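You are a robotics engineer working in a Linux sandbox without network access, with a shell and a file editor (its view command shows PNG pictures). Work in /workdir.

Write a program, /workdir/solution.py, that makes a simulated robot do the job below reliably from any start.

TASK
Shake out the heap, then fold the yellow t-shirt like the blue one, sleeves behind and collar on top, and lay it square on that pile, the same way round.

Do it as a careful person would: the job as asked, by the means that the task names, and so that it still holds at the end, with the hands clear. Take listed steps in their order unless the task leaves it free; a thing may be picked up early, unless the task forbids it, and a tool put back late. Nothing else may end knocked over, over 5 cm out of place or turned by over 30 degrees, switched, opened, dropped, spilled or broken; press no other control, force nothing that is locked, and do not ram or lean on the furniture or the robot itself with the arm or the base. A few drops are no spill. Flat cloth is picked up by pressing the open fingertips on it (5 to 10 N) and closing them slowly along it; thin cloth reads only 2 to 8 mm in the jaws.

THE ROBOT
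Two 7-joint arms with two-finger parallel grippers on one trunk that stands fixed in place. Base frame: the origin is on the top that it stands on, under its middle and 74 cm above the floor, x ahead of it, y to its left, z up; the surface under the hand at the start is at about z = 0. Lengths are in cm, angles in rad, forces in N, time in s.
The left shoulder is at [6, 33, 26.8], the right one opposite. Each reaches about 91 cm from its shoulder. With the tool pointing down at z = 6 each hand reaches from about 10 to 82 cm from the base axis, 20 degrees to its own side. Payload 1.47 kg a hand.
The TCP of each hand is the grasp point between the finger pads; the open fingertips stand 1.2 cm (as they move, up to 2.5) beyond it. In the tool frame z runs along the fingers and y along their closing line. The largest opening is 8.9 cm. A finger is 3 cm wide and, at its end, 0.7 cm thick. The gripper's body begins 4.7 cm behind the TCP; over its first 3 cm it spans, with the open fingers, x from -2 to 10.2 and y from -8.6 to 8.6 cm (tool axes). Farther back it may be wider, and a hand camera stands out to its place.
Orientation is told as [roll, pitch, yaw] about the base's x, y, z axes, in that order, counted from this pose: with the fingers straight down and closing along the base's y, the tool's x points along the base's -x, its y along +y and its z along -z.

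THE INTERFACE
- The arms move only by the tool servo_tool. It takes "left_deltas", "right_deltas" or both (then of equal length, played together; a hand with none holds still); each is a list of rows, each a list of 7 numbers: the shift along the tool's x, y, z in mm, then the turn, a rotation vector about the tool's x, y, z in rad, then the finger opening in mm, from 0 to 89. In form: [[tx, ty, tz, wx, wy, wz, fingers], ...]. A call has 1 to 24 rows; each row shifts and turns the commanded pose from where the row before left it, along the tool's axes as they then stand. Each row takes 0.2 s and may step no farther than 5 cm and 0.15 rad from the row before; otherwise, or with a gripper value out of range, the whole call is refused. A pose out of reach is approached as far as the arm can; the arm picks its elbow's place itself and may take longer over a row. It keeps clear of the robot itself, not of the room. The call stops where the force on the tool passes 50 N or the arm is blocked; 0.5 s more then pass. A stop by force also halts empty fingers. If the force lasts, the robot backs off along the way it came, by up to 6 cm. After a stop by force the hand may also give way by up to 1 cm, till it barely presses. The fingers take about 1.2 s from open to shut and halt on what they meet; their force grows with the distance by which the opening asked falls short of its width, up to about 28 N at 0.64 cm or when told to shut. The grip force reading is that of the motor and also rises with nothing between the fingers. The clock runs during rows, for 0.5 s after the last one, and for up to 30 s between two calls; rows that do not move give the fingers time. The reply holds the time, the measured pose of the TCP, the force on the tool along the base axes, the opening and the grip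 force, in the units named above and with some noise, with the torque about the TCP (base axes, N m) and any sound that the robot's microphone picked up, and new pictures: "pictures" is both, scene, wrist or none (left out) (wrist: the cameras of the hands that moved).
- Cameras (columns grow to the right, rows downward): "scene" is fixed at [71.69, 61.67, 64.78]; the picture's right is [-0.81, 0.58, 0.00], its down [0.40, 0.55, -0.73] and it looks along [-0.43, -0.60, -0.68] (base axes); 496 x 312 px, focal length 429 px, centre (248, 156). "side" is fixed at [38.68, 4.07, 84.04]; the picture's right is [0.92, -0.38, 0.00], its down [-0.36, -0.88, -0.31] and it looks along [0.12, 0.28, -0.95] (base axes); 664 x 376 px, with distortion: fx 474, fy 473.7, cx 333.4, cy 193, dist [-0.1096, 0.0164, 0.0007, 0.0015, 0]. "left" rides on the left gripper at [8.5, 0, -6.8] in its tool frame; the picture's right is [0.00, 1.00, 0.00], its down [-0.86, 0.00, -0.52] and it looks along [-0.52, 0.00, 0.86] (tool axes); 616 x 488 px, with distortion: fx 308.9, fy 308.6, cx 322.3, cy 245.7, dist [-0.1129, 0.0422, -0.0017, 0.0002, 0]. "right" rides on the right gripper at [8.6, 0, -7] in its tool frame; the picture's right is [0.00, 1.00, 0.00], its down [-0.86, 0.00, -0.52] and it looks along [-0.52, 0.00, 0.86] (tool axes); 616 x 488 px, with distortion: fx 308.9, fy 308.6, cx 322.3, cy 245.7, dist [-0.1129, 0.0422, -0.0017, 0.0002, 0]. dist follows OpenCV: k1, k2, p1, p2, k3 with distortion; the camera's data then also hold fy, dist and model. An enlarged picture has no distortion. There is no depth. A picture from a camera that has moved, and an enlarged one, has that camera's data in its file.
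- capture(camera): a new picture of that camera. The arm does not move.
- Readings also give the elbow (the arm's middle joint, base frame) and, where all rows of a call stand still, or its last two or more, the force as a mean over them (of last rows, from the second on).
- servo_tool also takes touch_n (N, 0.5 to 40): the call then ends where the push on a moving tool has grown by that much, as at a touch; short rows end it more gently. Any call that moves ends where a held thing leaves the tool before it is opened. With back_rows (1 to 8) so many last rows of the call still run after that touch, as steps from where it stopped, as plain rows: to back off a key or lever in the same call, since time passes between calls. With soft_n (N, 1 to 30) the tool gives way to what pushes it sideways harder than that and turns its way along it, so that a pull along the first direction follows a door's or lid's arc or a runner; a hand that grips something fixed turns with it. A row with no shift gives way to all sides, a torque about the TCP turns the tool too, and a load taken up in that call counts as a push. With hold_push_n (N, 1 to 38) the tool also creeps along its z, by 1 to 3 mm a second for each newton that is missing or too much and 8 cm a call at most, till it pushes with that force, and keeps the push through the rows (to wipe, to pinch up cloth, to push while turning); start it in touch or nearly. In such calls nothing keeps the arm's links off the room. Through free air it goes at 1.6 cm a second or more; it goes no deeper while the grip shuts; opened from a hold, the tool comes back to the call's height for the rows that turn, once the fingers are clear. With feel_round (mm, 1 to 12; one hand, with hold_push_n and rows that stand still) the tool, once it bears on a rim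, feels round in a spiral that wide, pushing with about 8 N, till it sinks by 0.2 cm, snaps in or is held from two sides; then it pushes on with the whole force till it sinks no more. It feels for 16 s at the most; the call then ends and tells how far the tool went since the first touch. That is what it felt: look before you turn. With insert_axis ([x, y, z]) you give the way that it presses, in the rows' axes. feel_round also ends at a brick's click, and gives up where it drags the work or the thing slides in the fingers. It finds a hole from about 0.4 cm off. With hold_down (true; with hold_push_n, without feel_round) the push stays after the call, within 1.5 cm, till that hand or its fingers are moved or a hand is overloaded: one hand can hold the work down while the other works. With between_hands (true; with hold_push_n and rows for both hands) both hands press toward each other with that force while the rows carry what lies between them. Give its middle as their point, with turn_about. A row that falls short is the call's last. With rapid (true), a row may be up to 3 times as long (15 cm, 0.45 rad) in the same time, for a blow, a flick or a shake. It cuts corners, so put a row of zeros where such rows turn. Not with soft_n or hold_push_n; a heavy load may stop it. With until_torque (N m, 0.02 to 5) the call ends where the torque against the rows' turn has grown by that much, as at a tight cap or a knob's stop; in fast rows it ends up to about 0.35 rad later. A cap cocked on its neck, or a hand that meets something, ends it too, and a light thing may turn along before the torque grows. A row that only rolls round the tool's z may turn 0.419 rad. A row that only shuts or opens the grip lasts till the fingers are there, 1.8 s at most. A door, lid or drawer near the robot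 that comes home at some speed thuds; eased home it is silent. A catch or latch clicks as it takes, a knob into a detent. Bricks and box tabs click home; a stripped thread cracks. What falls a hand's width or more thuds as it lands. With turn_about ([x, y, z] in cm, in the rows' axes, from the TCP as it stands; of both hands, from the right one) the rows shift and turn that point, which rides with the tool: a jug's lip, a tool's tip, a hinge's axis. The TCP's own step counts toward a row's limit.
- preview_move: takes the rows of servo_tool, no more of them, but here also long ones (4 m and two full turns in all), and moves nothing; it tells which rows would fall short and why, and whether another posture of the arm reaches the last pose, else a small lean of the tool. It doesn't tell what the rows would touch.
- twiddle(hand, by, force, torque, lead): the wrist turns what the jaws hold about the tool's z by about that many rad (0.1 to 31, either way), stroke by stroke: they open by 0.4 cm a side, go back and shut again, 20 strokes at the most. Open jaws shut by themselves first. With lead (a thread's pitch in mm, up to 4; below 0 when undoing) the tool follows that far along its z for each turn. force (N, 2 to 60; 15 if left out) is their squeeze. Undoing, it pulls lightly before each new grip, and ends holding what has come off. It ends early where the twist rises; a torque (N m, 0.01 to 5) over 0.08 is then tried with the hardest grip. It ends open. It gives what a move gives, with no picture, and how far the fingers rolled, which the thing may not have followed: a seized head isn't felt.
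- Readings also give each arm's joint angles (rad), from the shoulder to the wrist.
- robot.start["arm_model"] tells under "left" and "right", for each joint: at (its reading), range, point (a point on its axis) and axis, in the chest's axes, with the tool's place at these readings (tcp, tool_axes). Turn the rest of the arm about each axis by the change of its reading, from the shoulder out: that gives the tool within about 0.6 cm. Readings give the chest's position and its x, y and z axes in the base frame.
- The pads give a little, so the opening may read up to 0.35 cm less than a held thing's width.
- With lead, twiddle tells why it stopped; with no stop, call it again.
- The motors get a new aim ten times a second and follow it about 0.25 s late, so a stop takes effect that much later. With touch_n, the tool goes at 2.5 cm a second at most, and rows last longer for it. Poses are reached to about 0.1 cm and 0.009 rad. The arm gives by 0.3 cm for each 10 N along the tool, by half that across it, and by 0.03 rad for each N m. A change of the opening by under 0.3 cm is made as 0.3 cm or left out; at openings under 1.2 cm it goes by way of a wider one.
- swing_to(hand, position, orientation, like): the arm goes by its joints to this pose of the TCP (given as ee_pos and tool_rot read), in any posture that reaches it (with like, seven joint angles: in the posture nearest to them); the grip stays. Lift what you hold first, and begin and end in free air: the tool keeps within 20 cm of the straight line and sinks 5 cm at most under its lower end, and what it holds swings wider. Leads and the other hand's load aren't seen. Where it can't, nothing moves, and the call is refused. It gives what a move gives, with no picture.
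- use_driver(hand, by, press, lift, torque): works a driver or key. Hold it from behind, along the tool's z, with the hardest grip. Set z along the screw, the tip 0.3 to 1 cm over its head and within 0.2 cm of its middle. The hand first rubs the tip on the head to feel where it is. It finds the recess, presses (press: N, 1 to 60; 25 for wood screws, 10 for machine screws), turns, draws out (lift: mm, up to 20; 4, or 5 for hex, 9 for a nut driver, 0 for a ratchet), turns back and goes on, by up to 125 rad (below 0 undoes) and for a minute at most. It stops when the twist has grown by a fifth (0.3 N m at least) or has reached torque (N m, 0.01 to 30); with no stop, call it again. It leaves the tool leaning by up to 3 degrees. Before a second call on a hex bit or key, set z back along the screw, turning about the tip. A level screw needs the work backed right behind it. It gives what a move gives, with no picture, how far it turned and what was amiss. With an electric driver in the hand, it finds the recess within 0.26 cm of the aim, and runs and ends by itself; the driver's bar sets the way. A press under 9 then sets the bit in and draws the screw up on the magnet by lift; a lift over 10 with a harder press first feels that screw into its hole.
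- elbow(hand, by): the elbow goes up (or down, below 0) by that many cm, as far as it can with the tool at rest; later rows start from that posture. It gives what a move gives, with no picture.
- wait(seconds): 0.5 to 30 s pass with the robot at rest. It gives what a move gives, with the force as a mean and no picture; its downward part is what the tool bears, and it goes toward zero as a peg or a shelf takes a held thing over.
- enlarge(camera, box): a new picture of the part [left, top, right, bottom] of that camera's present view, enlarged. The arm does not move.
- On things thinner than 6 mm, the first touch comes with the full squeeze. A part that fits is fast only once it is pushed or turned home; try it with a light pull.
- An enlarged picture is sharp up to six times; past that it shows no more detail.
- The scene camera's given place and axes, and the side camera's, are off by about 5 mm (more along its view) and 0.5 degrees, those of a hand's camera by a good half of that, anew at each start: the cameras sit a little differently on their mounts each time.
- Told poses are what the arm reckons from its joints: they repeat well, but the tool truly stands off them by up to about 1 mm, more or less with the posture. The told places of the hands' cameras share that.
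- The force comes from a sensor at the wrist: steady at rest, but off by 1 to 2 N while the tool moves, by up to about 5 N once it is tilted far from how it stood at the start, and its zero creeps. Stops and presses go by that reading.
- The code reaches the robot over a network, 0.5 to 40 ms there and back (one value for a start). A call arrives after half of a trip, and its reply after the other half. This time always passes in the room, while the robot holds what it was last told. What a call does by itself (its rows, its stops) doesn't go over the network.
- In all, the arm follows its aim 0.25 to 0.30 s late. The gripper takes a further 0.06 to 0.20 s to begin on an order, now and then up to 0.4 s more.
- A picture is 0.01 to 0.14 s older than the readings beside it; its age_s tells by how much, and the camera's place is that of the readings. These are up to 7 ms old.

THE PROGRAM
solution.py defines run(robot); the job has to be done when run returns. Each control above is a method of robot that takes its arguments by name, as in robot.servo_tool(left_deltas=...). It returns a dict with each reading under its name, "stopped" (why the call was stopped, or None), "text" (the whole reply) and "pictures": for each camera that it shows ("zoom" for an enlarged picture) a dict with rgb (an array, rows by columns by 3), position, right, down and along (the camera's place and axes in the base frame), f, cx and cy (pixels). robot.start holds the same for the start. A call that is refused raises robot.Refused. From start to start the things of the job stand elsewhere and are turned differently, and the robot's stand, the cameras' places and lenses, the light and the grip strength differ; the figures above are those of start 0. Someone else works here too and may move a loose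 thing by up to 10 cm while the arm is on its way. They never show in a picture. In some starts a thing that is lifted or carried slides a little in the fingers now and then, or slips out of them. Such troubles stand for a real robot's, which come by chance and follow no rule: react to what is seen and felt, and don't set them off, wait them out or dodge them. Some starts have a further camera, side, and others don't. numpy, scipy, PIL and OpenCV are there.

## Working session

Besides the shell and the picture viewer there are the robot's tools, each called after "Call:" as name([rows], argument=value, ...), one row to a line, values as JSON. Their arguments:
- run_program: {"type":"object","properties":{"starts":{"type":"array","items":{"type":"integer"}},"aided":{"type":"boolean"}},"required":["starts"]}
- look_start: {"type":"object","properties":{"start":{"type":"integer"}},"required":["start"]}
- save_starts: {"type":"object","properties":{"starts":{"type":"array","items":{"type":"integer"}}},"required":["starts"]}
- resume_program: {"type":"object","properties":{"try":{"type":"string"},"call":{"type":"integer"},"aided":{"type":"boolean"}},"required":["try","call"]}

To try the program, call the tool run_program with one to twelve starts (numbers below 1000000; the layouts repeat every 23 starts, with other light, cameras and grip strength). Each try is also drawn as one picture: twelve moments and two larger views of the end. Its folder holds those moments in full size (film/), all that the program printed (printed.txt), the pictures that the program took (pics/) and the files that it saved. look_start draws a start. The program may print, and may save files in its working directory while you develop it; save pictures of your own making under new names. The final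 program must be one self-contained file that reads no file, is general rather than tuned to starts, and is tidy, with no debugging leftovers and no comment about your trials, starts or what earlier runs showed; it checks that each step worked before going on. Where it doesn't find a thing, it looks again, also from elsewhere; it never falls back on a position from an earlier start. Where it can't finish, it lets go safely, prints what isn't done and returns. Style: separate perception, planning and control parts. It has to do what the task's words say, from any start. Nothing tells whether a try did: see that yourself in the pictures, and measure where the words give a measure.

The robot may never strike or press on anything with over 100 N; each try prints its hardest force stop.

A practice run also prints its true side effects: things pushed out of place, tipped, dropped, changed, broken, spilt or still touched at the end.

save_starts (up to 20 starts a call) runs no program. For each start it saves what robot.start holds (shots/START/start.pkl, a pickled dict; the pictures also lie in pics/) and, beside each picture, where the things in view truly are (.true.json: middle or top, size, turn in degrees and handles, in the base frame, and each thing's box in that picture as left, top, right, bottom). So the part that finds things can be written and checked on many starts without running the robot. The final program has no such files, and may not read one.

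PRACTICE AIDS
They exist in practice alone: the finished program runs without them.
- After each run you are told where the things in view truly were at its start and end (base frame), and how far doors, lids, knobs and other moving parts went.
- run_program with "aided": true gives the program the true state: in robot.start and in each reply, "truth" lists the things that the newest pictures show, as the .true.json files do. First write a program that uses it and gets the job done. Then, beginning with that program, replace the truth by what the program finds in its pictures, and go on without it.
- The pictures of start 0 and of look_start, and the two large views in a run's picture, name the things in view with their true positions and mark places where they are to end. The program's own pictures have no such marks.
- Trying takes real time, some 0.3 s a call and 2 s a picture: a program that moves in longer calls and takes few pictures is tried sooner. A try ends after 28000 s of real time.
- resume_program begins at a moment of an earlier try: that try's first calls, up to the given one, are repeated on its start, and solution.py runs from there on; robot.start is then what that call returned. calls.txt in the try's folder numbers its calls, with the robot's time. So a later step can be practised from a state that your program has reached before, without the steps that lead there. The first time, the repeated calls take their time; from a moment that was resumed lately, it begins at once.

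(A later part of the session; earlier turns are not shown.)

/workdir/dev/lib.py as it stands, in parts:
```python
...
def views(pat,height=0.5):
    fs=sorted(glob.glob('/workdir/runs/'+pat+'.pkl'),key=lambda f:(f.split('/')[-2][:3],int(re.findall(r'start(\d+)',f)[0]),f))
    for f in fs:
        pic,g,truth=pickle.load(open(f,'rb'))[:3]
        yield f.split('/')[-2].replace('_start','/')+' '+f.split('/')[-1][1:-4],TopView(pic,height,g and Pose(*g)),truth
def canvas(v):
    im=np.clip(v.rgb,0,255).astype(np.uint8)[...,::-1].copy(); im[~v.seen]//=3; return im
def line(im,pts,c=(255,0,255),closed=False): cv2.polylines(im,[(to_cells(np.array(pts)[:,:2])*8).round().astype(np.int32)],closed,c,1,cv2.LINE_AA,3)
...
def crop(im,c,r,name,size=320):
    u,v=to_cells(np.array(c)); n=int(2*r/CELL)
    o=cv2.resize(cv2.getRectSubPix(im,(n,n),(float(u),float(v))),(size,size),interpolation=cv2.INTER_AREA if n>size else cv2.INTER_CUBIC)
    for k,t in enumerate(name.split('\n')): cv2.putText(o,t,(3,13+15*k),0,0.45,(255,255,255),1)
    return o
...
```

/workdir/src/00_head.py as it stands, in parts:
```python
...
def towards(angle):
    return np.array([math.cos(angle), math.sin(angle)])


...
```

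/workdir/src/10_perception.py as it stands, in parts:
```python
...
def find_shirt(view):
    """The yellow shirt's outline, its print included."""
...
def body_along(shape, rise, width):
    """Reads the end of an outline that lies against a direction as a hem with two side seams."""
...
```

View /workdir/view/a.png

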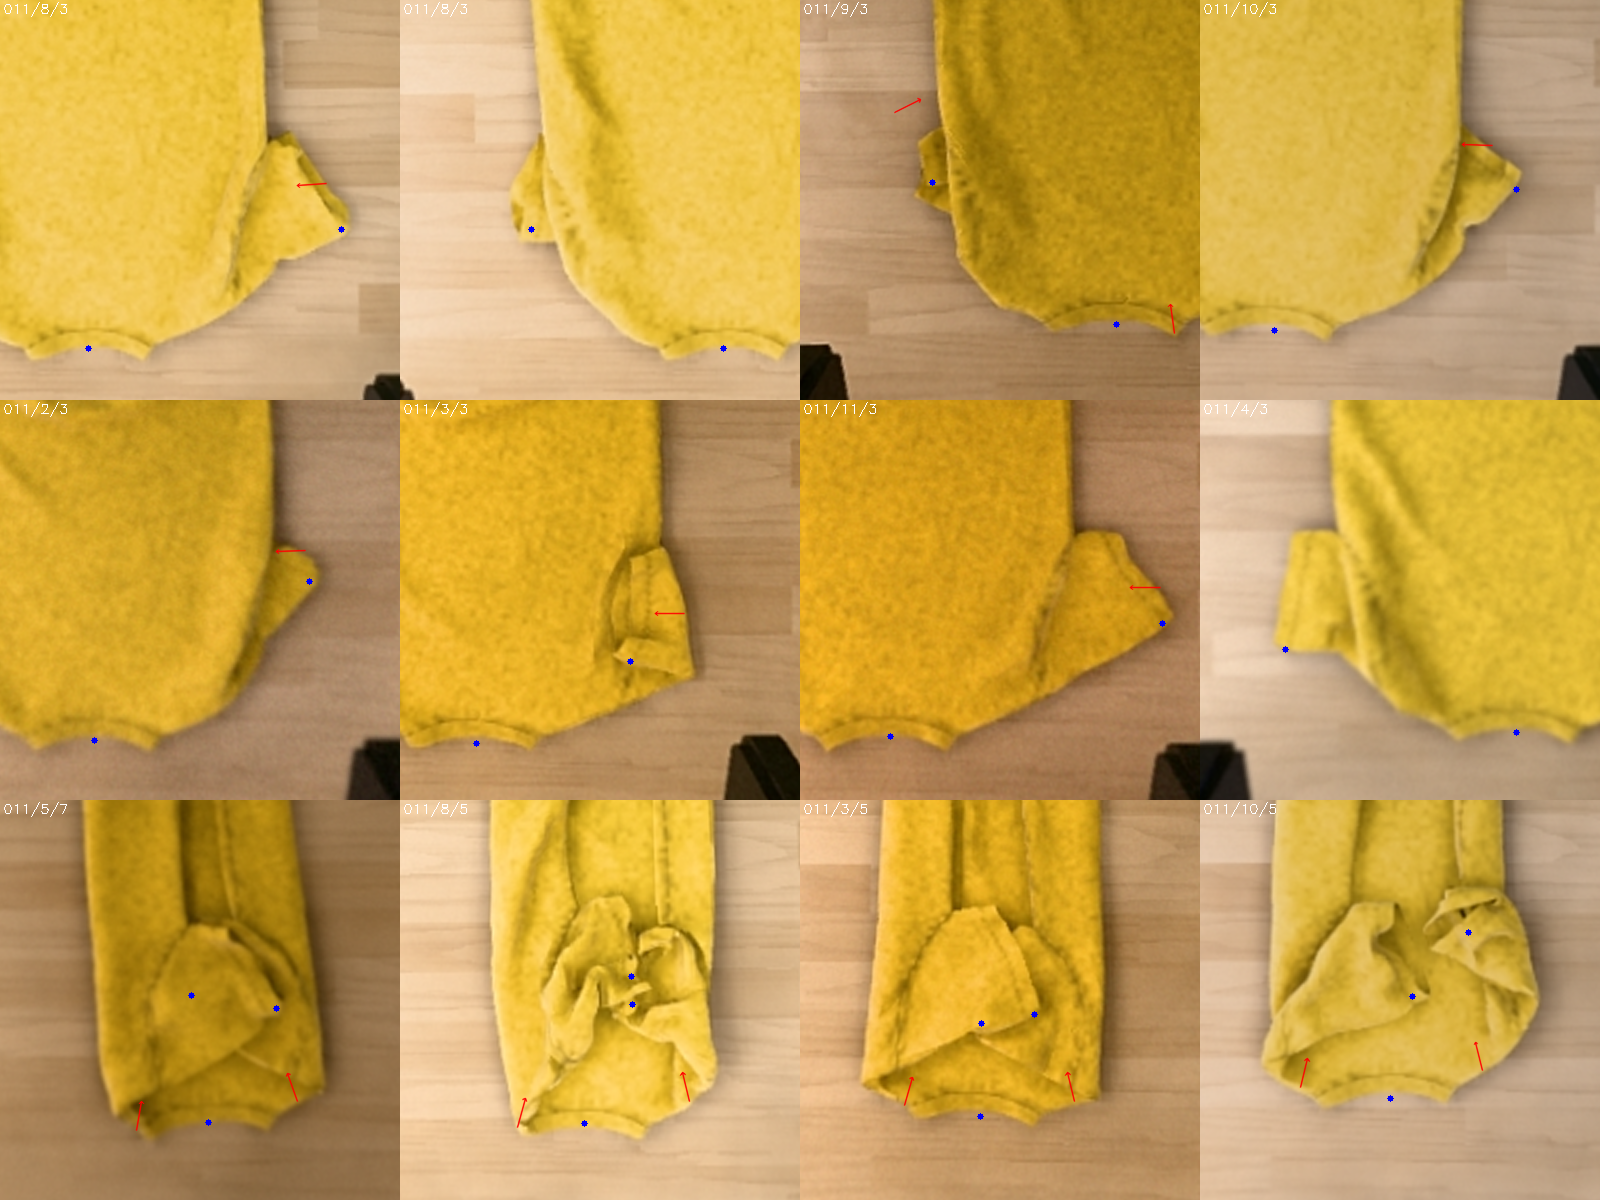

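```bash
cd /workdir; grep -A12 "look 1 " runs/011_start6/log.txt | cut -c1-260; for s in 3 6 10 2; do echo "-- $s"; grep -A12 "== stack" runs/011_start$s/log.txt | cut -c1-200; done; python3 - <<'E'
import sys; sys.path.insert(0,'dev')
from lib import *
for n,v,t in views('011_start9/v03*'):
    s=find_shirt(v); print(s.outline.min(0),s.outline.max(0),s.cut_off)
    for a in (3.0,3.1,3.14,3.2): print(a,body_along(s,towards(a),31.5))
    im=canvas(v); line(im,s.outline,closed=True); cv2.imwrite('view/a.png',crop(im,s.centre,32,n,800))
for n,v,t in views('011_start*/v0[67]*'):
    if t['lies_open']<0.35: print(n,t['centre'],t['top_z'],t['lies_open'])
E
```

```text
== look 1 area 329.48 print 0.08 w 17.16 l 21.34 m 8.49 rise [0.26, -0.97] hem [59.92, 48.07]
== spread_by_tips
== pinch left [54.4, 47.0] [0.48, -0.88] facing 0.5
== pinch right [66.6, 26.87] [-0.56, 0.83] facing 0.6
#13 servo 24  t=22.7 w=42 l p 54.6,46.7,6.1 F -0.4,-0.1,0.1 w 4.75 g 0 q 0.2,0.4,-0.5,2.1,0.3,0.7,0.0 | r p 65.0,26.7,6.8 F -0.6,0.4,1.2 w 4.81 g 0 q 0.7,1.3,0.2,0.7,-0.5,0.6,0.5 
#14 servo 4  t=24.9 w=72 l p 54.6,46.6,2.9 F -1.3,-0.3,4.3 w 4.75 g 1 q 0.2,0.5,-0.5,2.1,0.4,0.6,-0.0 | r p 65.3,26.2,2.8 F -0.6,0.3,0.0 w 4.81 g 0 q 0.7,1.4,0.2,0.6,-0.5,0.6,0.5 
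#15 servo 7 {'hold_push_n': 7.0} t=26.8 w=97 l p 55.4,45.5,3.0 F -1.0,-1.2,7.4 w 2.45 g 1 q 0.2,0.5,-0.5,2.1,0.4,0.7,-0.0 | r p 65.3,27.1,3.0 F 1.0,-2.1,6.1 w 2.23 g 1 q 0.8,1.5,0.2,0.4,-0.5,0.7,0.4 
#16 servo 3  t=37.5 w=297 l p 55.4,45.5,3.0 F 0.4,-1.2,7.6 w 0.29 g 7 q 0.2,0.5,-0.5,2.1,0.4,0.6,-0.0 | r p 65.1,27.3,2.9 F -0.8,0.1,5.1 w 0.13 g 22 q 0.8,1.5,0.2,0.4,-0.4,0.7,0.4 
== spread 33.8
#17 servo 19  t=42.7 w=372 l p 29.7,10.3,37.7 F 0.2,0.2,-0.7 w 0.29 g 6 q 0.8,-0.5,-0.1,2.1,-0.0,1.6,0.7 | r p 29.9,-9.1,38.1 F 0.1,0.1,-0.2 w 0.07 g 22 q 0.4,-0.5,0.3,2.0,0.1,1.6,0.6 
#18 servo 24 {'touch_n': 2.5} t=48.2 w=438 l p 29.6,22.1,37.5 F -0.3,-0.6,-0.7 w 0.29 g 6 q 0.8,-0.7,-0.2,2.2,-0.1,1.7,0.6 | r p 29.8,-20.9,38.4 F 0.3,0.7,0.0 w 0.07 g 22 q 0.3,-0.7,0.1,2.2,0.1,1.7,0.3 
#19 servo 10 {'touch_n': 2.5} t=50.8 w=477 l p 29.6,27.0,37.4 F -0.3,-0.3,-0.4 w 0.29 g 6 q 0.7,-0.8,-0.3,2.2,-0.2,1.7,0.5 | r p 29.9,-25.8,38.4 F 0.3,0.4,0.2 w 0.00 g 18 q 0.3,-0.7,0.0,2.2,0.0,1.7,0.2 STOP stopped in row 10 (right hand): the held thing left t
== trouble in spread stopped in row 10 (right hand): the held thing left the tool; the commanded pose is now the measured one
-- 3
== stack
== pinch right [60.2, 0.82] [-1.0, 0.01] facing 1.56
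#59 servo 23  t=185.8 w=1338 l p 30.8,38.0,28.1 F -0.4,-0.4,0.4 w 8.88 g 0 q -0.2,-0.8,0.0,2.5,0.0,1.4,-0.2 | r p 58.9,0.9,3.0 F 0.5,0.3,0.8 w 5.47 g 0 q 0.2,0.8,0.4,1.5,-0.4,0.9,-0.8 
#60 servo 7 {'hold_push_n': 7.0} t=194.0 w=1398 r p 59.0,1.1,3.0 F -0.4,0.1,6.8 w 0.39 g 6 q 0.3,0.8,0.4,1.5,-0.4,0.9,-0.8 
#61 servo 3  t=196.5 w=1416 r p 59.0,1.1,3.1 F 0.2,-0.1,0.9 w 0.23 g 28 q 0.3,0.8,0.4,1.5,-0.4,0.9,-0.8 
#62 servo 24  t=201.8 w=1452 r p 26.4,-30.7,27.6 F 0.8,0.5,-0.6 w 0.23 g 28 q -0.0,-0.7,0.1,2.5,0.1,1.6,-1.5 
#63 servo 7  t=203.8 w=1464 r p 17.4,-49.1,28.2 F 0.8,0.6,-0.5 w 0.23 g 28 q -0.2,-0.8,-0.3,2.5,-0.4,1.8,-2.0 
#64 servo 16  t=208.4 w=1496 r p 35.9,-48.5,8.1 F 0.4,0.5,0.1 w 0.23 g 28 q -0.0,0.1,-0.4,2.4,-0.1,1.1,-1.9 
#65 servo 1  t=209.6 w=1504 r p 35.9,-48.5,8.1 F 0.7,0.3,0.0 w 1.36 g 0 q -0.0,0.1,-0.4,2.4,-0.1,1.1,-1.9 
#66 servo 6  t=211.4 w=1512 r p 40.3,-48.4,14.8 F 0.7,0.3,0.1 w 3.45 g 0 q -0.0,0.1,-0.3,2.2,-0.1,1.3,-1.9 
#67 servo 22  t=216.4 w=1516 l p 31.0,38.0,28.1 F -0.1,-0.5,0.4 w 8.88 g 0 q -0.2,-0.8,0.0,2.5,0.0,1.4,-0.2 | r p 24.8,-48.7,29.1 F 0.4,0.3,-0.2 w 8.88 g 0 q -0.2,-1.2,-0.4,2.7,-0.3,1.4,-0.4 
#68 pic right [[34.3, -48.0, 5.3], [28.3, -37.9, 0.9], [27.6, -46.7, 4.3], [23.6, -44.1, 8.1]] [35.3, -49.3, 4.5] 0.22
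== look 7 area 288.44 print 16.16 w 19.74 l 16.02 m 11.27 rise [-0.77, -0.64] hem [30.95, -40.03]
-- 6
== stack
== pinch right [58.0, -0.6] [-1.0, -0.01] facing -4.7
#75 servo 23  t=216.3 w=1511 l p 31.0,38.0,28.1 F 0.2,-0.7,0.3 w 8.87 g 0 q 0.3,-0.8,-0.3,2.5,-0.2,1.4,0.1 | r p 56.7,-0.5,3.1 F 0.1,-0.4,3.4 w 5.53 g 1 q 0.6,0.7,-0.0,1.6,0.0,0.8,-1.0 
#76 servo 7 {'hold_push_n': 7.0} t=218.8 w=1531 r p 54.3,-0.4,3.3 F 2.2,-1.0,8.2 w 0.65 g 10 q 0.6,0.6,-0.0,1.8,0.0,0.8,-1.0 
#77 servo 3  t=221.4 w=1551 r p 54.4,-0.4,3.5 F 0.9,-0.2,2.2 w 0.43 g 22 q 0.6,0.6,-0.0,1.8,0.0,0.7,-1.0 
#78 servo 24  t=226.8 w=1587 r p 18.6,-34.2,26.2 F 0.8,0.3,-0.7 w 0.40 g 22 q 0.5,-1.0,-0.3,2.6,-0.2,1.9,-1.2 
#79 servo 2  t=227.7 w=1593 r p 15.9,-39.0,26.4 F 0.5,0.1,-0.7 w 0.40 g 23 q 0.4,-1.1,-0.4,2.6,-0.3,2.0,-1.3 
#80 servo 15  t=231.3 w=1625 r p 32.6,-39.6,7.7 F 0.3,-0.1,-0.2 w 0.40 g 22 q 0.8,-0.1,-1.0,2.6,-0.2,1.0,-1.6 
#81 servo 1  t=232.4 w=1632 r p 32.6,-39.6,7.7 F 0.9,-0.4,-0.2 w 1.40 g 0 q 0.8,-0.1,-1.0,2.6,-0.2,1.0,-1.6 
#82 servo 6  t=234.2 w=1640 r p 37.1,-39.8,14.4 F 0.7,-0.4,0.0 w 3.40 g 0 q 0.9,-0.1,-1.0,2.3,-0.2,1.3,-1.6 
#83 servo 19  t=238.8 w=1644 l p 31.1,38.0,28.2 F -0.3,-0.3,-0.1 w 8.87 g 0 q 0.3,-0.8,-0.3,2.5,-0.2,1.4,0.1 | r p 22.6,-39.3,29.1 F 0.2,0.1,0.6 w 8.87 g 0 q 0.4,-1.6,-0.3,2.8,-0.4,1.7,0.2 
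#84 pic right [[30.1, -41.8, 4.4], [30.2, -28.1, 0.2], [19.3, -35.0, 7.4], [25.2, -36.0, 6.7]] [33.9, -42.1, 4.3] 0.23
== look 8 area 307.04 print 51.16 w 19.3 l 16.73 m 9.13 rise [0.55, 0.83] hem [20.83, -43.05]
-- 10
== stack
== pinch right [60.81, 0.64] [-1.0, -0.08] facing -4.63
#60 servo 24  t=162.1 w=1088 l p 30.9,37.9,28.3 F 0.5,0.3,0.2 w 8.88 g 0 q 0.3,-0.9,-0.4,2.5,-0.3,1.5,0.1 | r p 58.5,0.5,2.5 F 0.0,0.3,0.9 w 7.48 g 1 q 0.7,0.8,-0.1,1.5,0.1,0.8,-1.1 
#61 servo 7 {'hold_push_n': 7.0} t=165.3 w=1120 r p 55.2,0.3,3.0 F 0.6,-1.4,15.2 w 0.84 g 23 q 0.7,0.7,-0.1,1.7,0.1,0.8,-1.1 
#62 servo 24  t=170.7 w=1173 r p 23.4,-36.4,24.4 F 0.2,0.3,-0.7 w 0.76 g 26 q 0.4,-0.9,-0.4,2.6,-0.3,1.7,-1.4 
#63 servo 5  t=172.4 w=1190 r p 16.6,-49.0,25.2 F 0.3,0.3,-0.5 w 0.76 g 26 q 0.3,-1.0,-0.6,2.5,-0.6,1.9,-1.7 
#64 servo 13  t=175.6 w=1229 r p 32.0,-48.4,7.8 F -0.6,0.2,0.5 w 0.76 g 26 q 1.1,-0.2,-1.6,2.5,-0.4,1.1,-1.7 
#65 servo 1  t=177.1 w=1244 r p 32.0,-48.4,7.8 F 0.1,0.2,0.3 w 1.40 g 0 q 1.1,-0.2,-1.6,2.5,-0.4,1.1,-1.7 
#66 servo 6  t=179.1 w=1259 r p 36.5,-48.2,14.6 F 0.2,0.5,0.6 w 3.40 g 0 q 1.1,-0.2,-1.5,2.3,-0.3,1.3,-1.7 
#67 servo 22  t=184.0 w=1264 l p 31.1,38.0,28.1 F 0.5,0.1,0.0 w 8.88 g 0 q 0.4,-0.9,-0.4,2.5,-0.3,1.5,0.1 | r p 23.7,-48.5,29.0 F -0.3,0.2,-0.2 w 8.88 g 0 q 0.3,-1.5,-0.6,2.6,-0.6,1.6,-0.0 
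#68 pic right [[33.8, -49.0, 6.6], [31.0, -52.6, 4.3], [19.4, -53.9, 4.3], [22.5, -48.0, 6.3]] [34.6, -47.7, 4.4] 0.24
== look 7 area 377.24 print 40.56 w 21.27 l 18.69 m 9.16 rise [-0.11, -0.99] hem [26.17, -38.45]
final [-1.68, 1.25] -0.05 22.11 18.1 0.88 3.08
-- 2
== stack
== pinch right [50.79, -11.2] [-0.07, 1.0] facing 0.07
#61 servo 20  t=170.7 w=1199 l p 31.0,38.1,28.2 F -0.2,0.5,-0.2 w 8.88 g 0 q 0.0,-0.8,-0.2,2.5,-0.1,1.4,-0.1 | r p 50.8,-9.6,3.0 F -0.2,-0.6,3.1 w 6.00 g 0 q 0.1,0.5,0.4,2.1,-0.3,0.6,0.6 
#62 servo 7 {'hold_push_n': 7.0} t=173.1 w=1226 r p 50.7,-6.4,3.3 F -2.2,-0.5,10.7 w 0.93 g 12 q 0.2,0.5,0.4,2.0,-0.3,0.6,0.7 
#63 servo 3  t=175.8 w=1258 r p 50.7,-6.4,3.6 F -0.6,-0.2,2.1 w 0.72 g 28 q 0.2,0.5,0.4,2.0,-0.3,0.7,0.6 
#64 servo 24  t=181.3 w=1316 r p 31.7,-31.0,24.9 F -0.2,0.0,-0.4 w 0.72 g 28 q -0.0,-0.8,-0.1,2.6,0.2,1.3,-0.2 
#65 servo 3  t=182.6 w=1329 r p 28.1,-38.7,25.8 F -0.2,-0.2,-0.2 w 0.72 g 28 q -0.1,-0.8,-0.4,2.6,0.1,1.5,-0.4 
#66 servo 14  t=185.9 w=1370 r p 28.3,-55.0,7.9 F 0.2,1.5,2.6 w 0.72 g 28 q -0.1,-0.0,-0.9,2.5,0.3,1.0,-1.1 
#67 servo 1  t=187.0 w=1382 r p 28.3,-54.9,7.8 F 0.0,-0.1,0.9 w 1.45 g 0 q -0.1,-0.0,-0.9,2.5,0.3,1.0,-1.1 
#68 servo 6  t=188.8 w=1396 r p 28.4,-59.4,14.6 F -0.1,-0.5,0.7 w 3.45 g 0 q -0.1,-0.1,-0.9,2.3,0.2,1.2,-1.1 
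#69 servo 19  t=193.1 w=1401 l p 31.0,38.0,28.2 F -0.3,0.3,0.1 w 8.88 g 0 q 0.0,-0.8,-0.2,2.5,-0.1,1.4,-0.1 | r p 24.9,-48.8,29.0 F 0.1,-0.2,0.0 w 8.88 g 0 q -0.2,-1.2,-0.4,2.7,-0.3,1.4,-0.4 
#70 pic right [[35.3, -33.5, 0.3], [34.7, -48.6, 5.0], [25.0, -50.4, 5.5], [26.6, -38.9, 1.5]] [38.2, -46.7, 4.3] 0.31
== look 7 area 430.44 print 38.0 w 23.24 l 19.27 m 5.27 rise [-1.0, -0.06] hem [38.43, -45.29]
[ 16.67278369 -21.79814696] [60.4        16.97563737] False
3.0 (Body(hem=array([60.2742621 , -1.37903262]), rise=array([-0.9899925 ,  0.14112001]), width=np.float64(31.53691793100929), length=np.float64(42.75287507147522), misfit=np.float64(2.3123316380099928)), np.float64(0.11882382214678157))
3.1 (Body(hem=array([60.28997208, -0.44095927]), rise=array([-0.99913515,  0.04158066]), width=np.float64(31.239545748419587), length=np.float64(42.899728780039844), misfit=np.float64(0.8634091919796811)), np.float64(0.03990841611183867))
3.14 (Body(hem=array([ 6.02179627e+01, -2.15294500e-02]), rise=array([-0.99999873,  0.00159265]), width=np.float64(31.200597491065828), length=np.float64(42.81934423046151), misfit=np.float64(0.463477827863483)), np.float64(0.0013141776281276286))
3.2 (Body(hem=array([60.17928328,  0.55429023]), rise=array([-0.99829478, -0.05837414]), width=np.float64(31.098910822549055), length=np.float64(42.53341285206366), misfit=np.float64(1.1446600422055924)), np.float64(-0.05976126252824991))
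011/0 07_look [51.1, -0.8, 1.3] 5.6 0.33
011/2 06_look [48.7, -1.7, 1.6] 4.7 0.27
011/2 07_look [26.8, -45.6, 4.6] 8.7 0.31
011/3 06_look [48.5, 0.6, 1.4] 3.7 0.29
011/3 07_look [23.7, -44.6, 6.2] 10.4 0.22
011/4 06_look [49.5, -0.9, 1.4] 3.6 0.27
011/4 07_look [30.3, -44.8, 5.8] 8.4 0.25
011/6 07_look [47.7, -1.0, 1.6] 4.3 0.24
011/10 06_look [49.7, 0.2, 1.5] 4.8 0.31
011/10 07_look [24.3, -47.8, 6.1] 9.6 0.24
011/11 06_look [47.7, -0.2, 1.6] 4.5 0.23
011/11 07_look [24.5, -46.4, 5.6] 9.0 0.25
```

View /workdir/view/a.png

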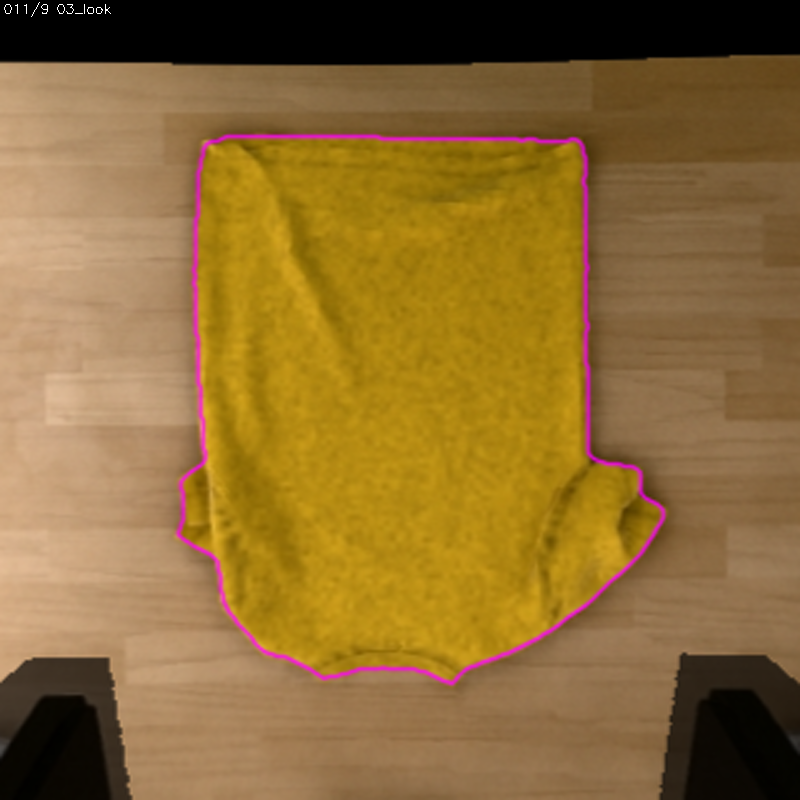

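```bash
cd /workdir; python3 dev/zoom.py 530 14 011/4/6 011/4/7 011/10/7 011/11/6 011/6/7 011/3/6
```

```text
(no output)
```

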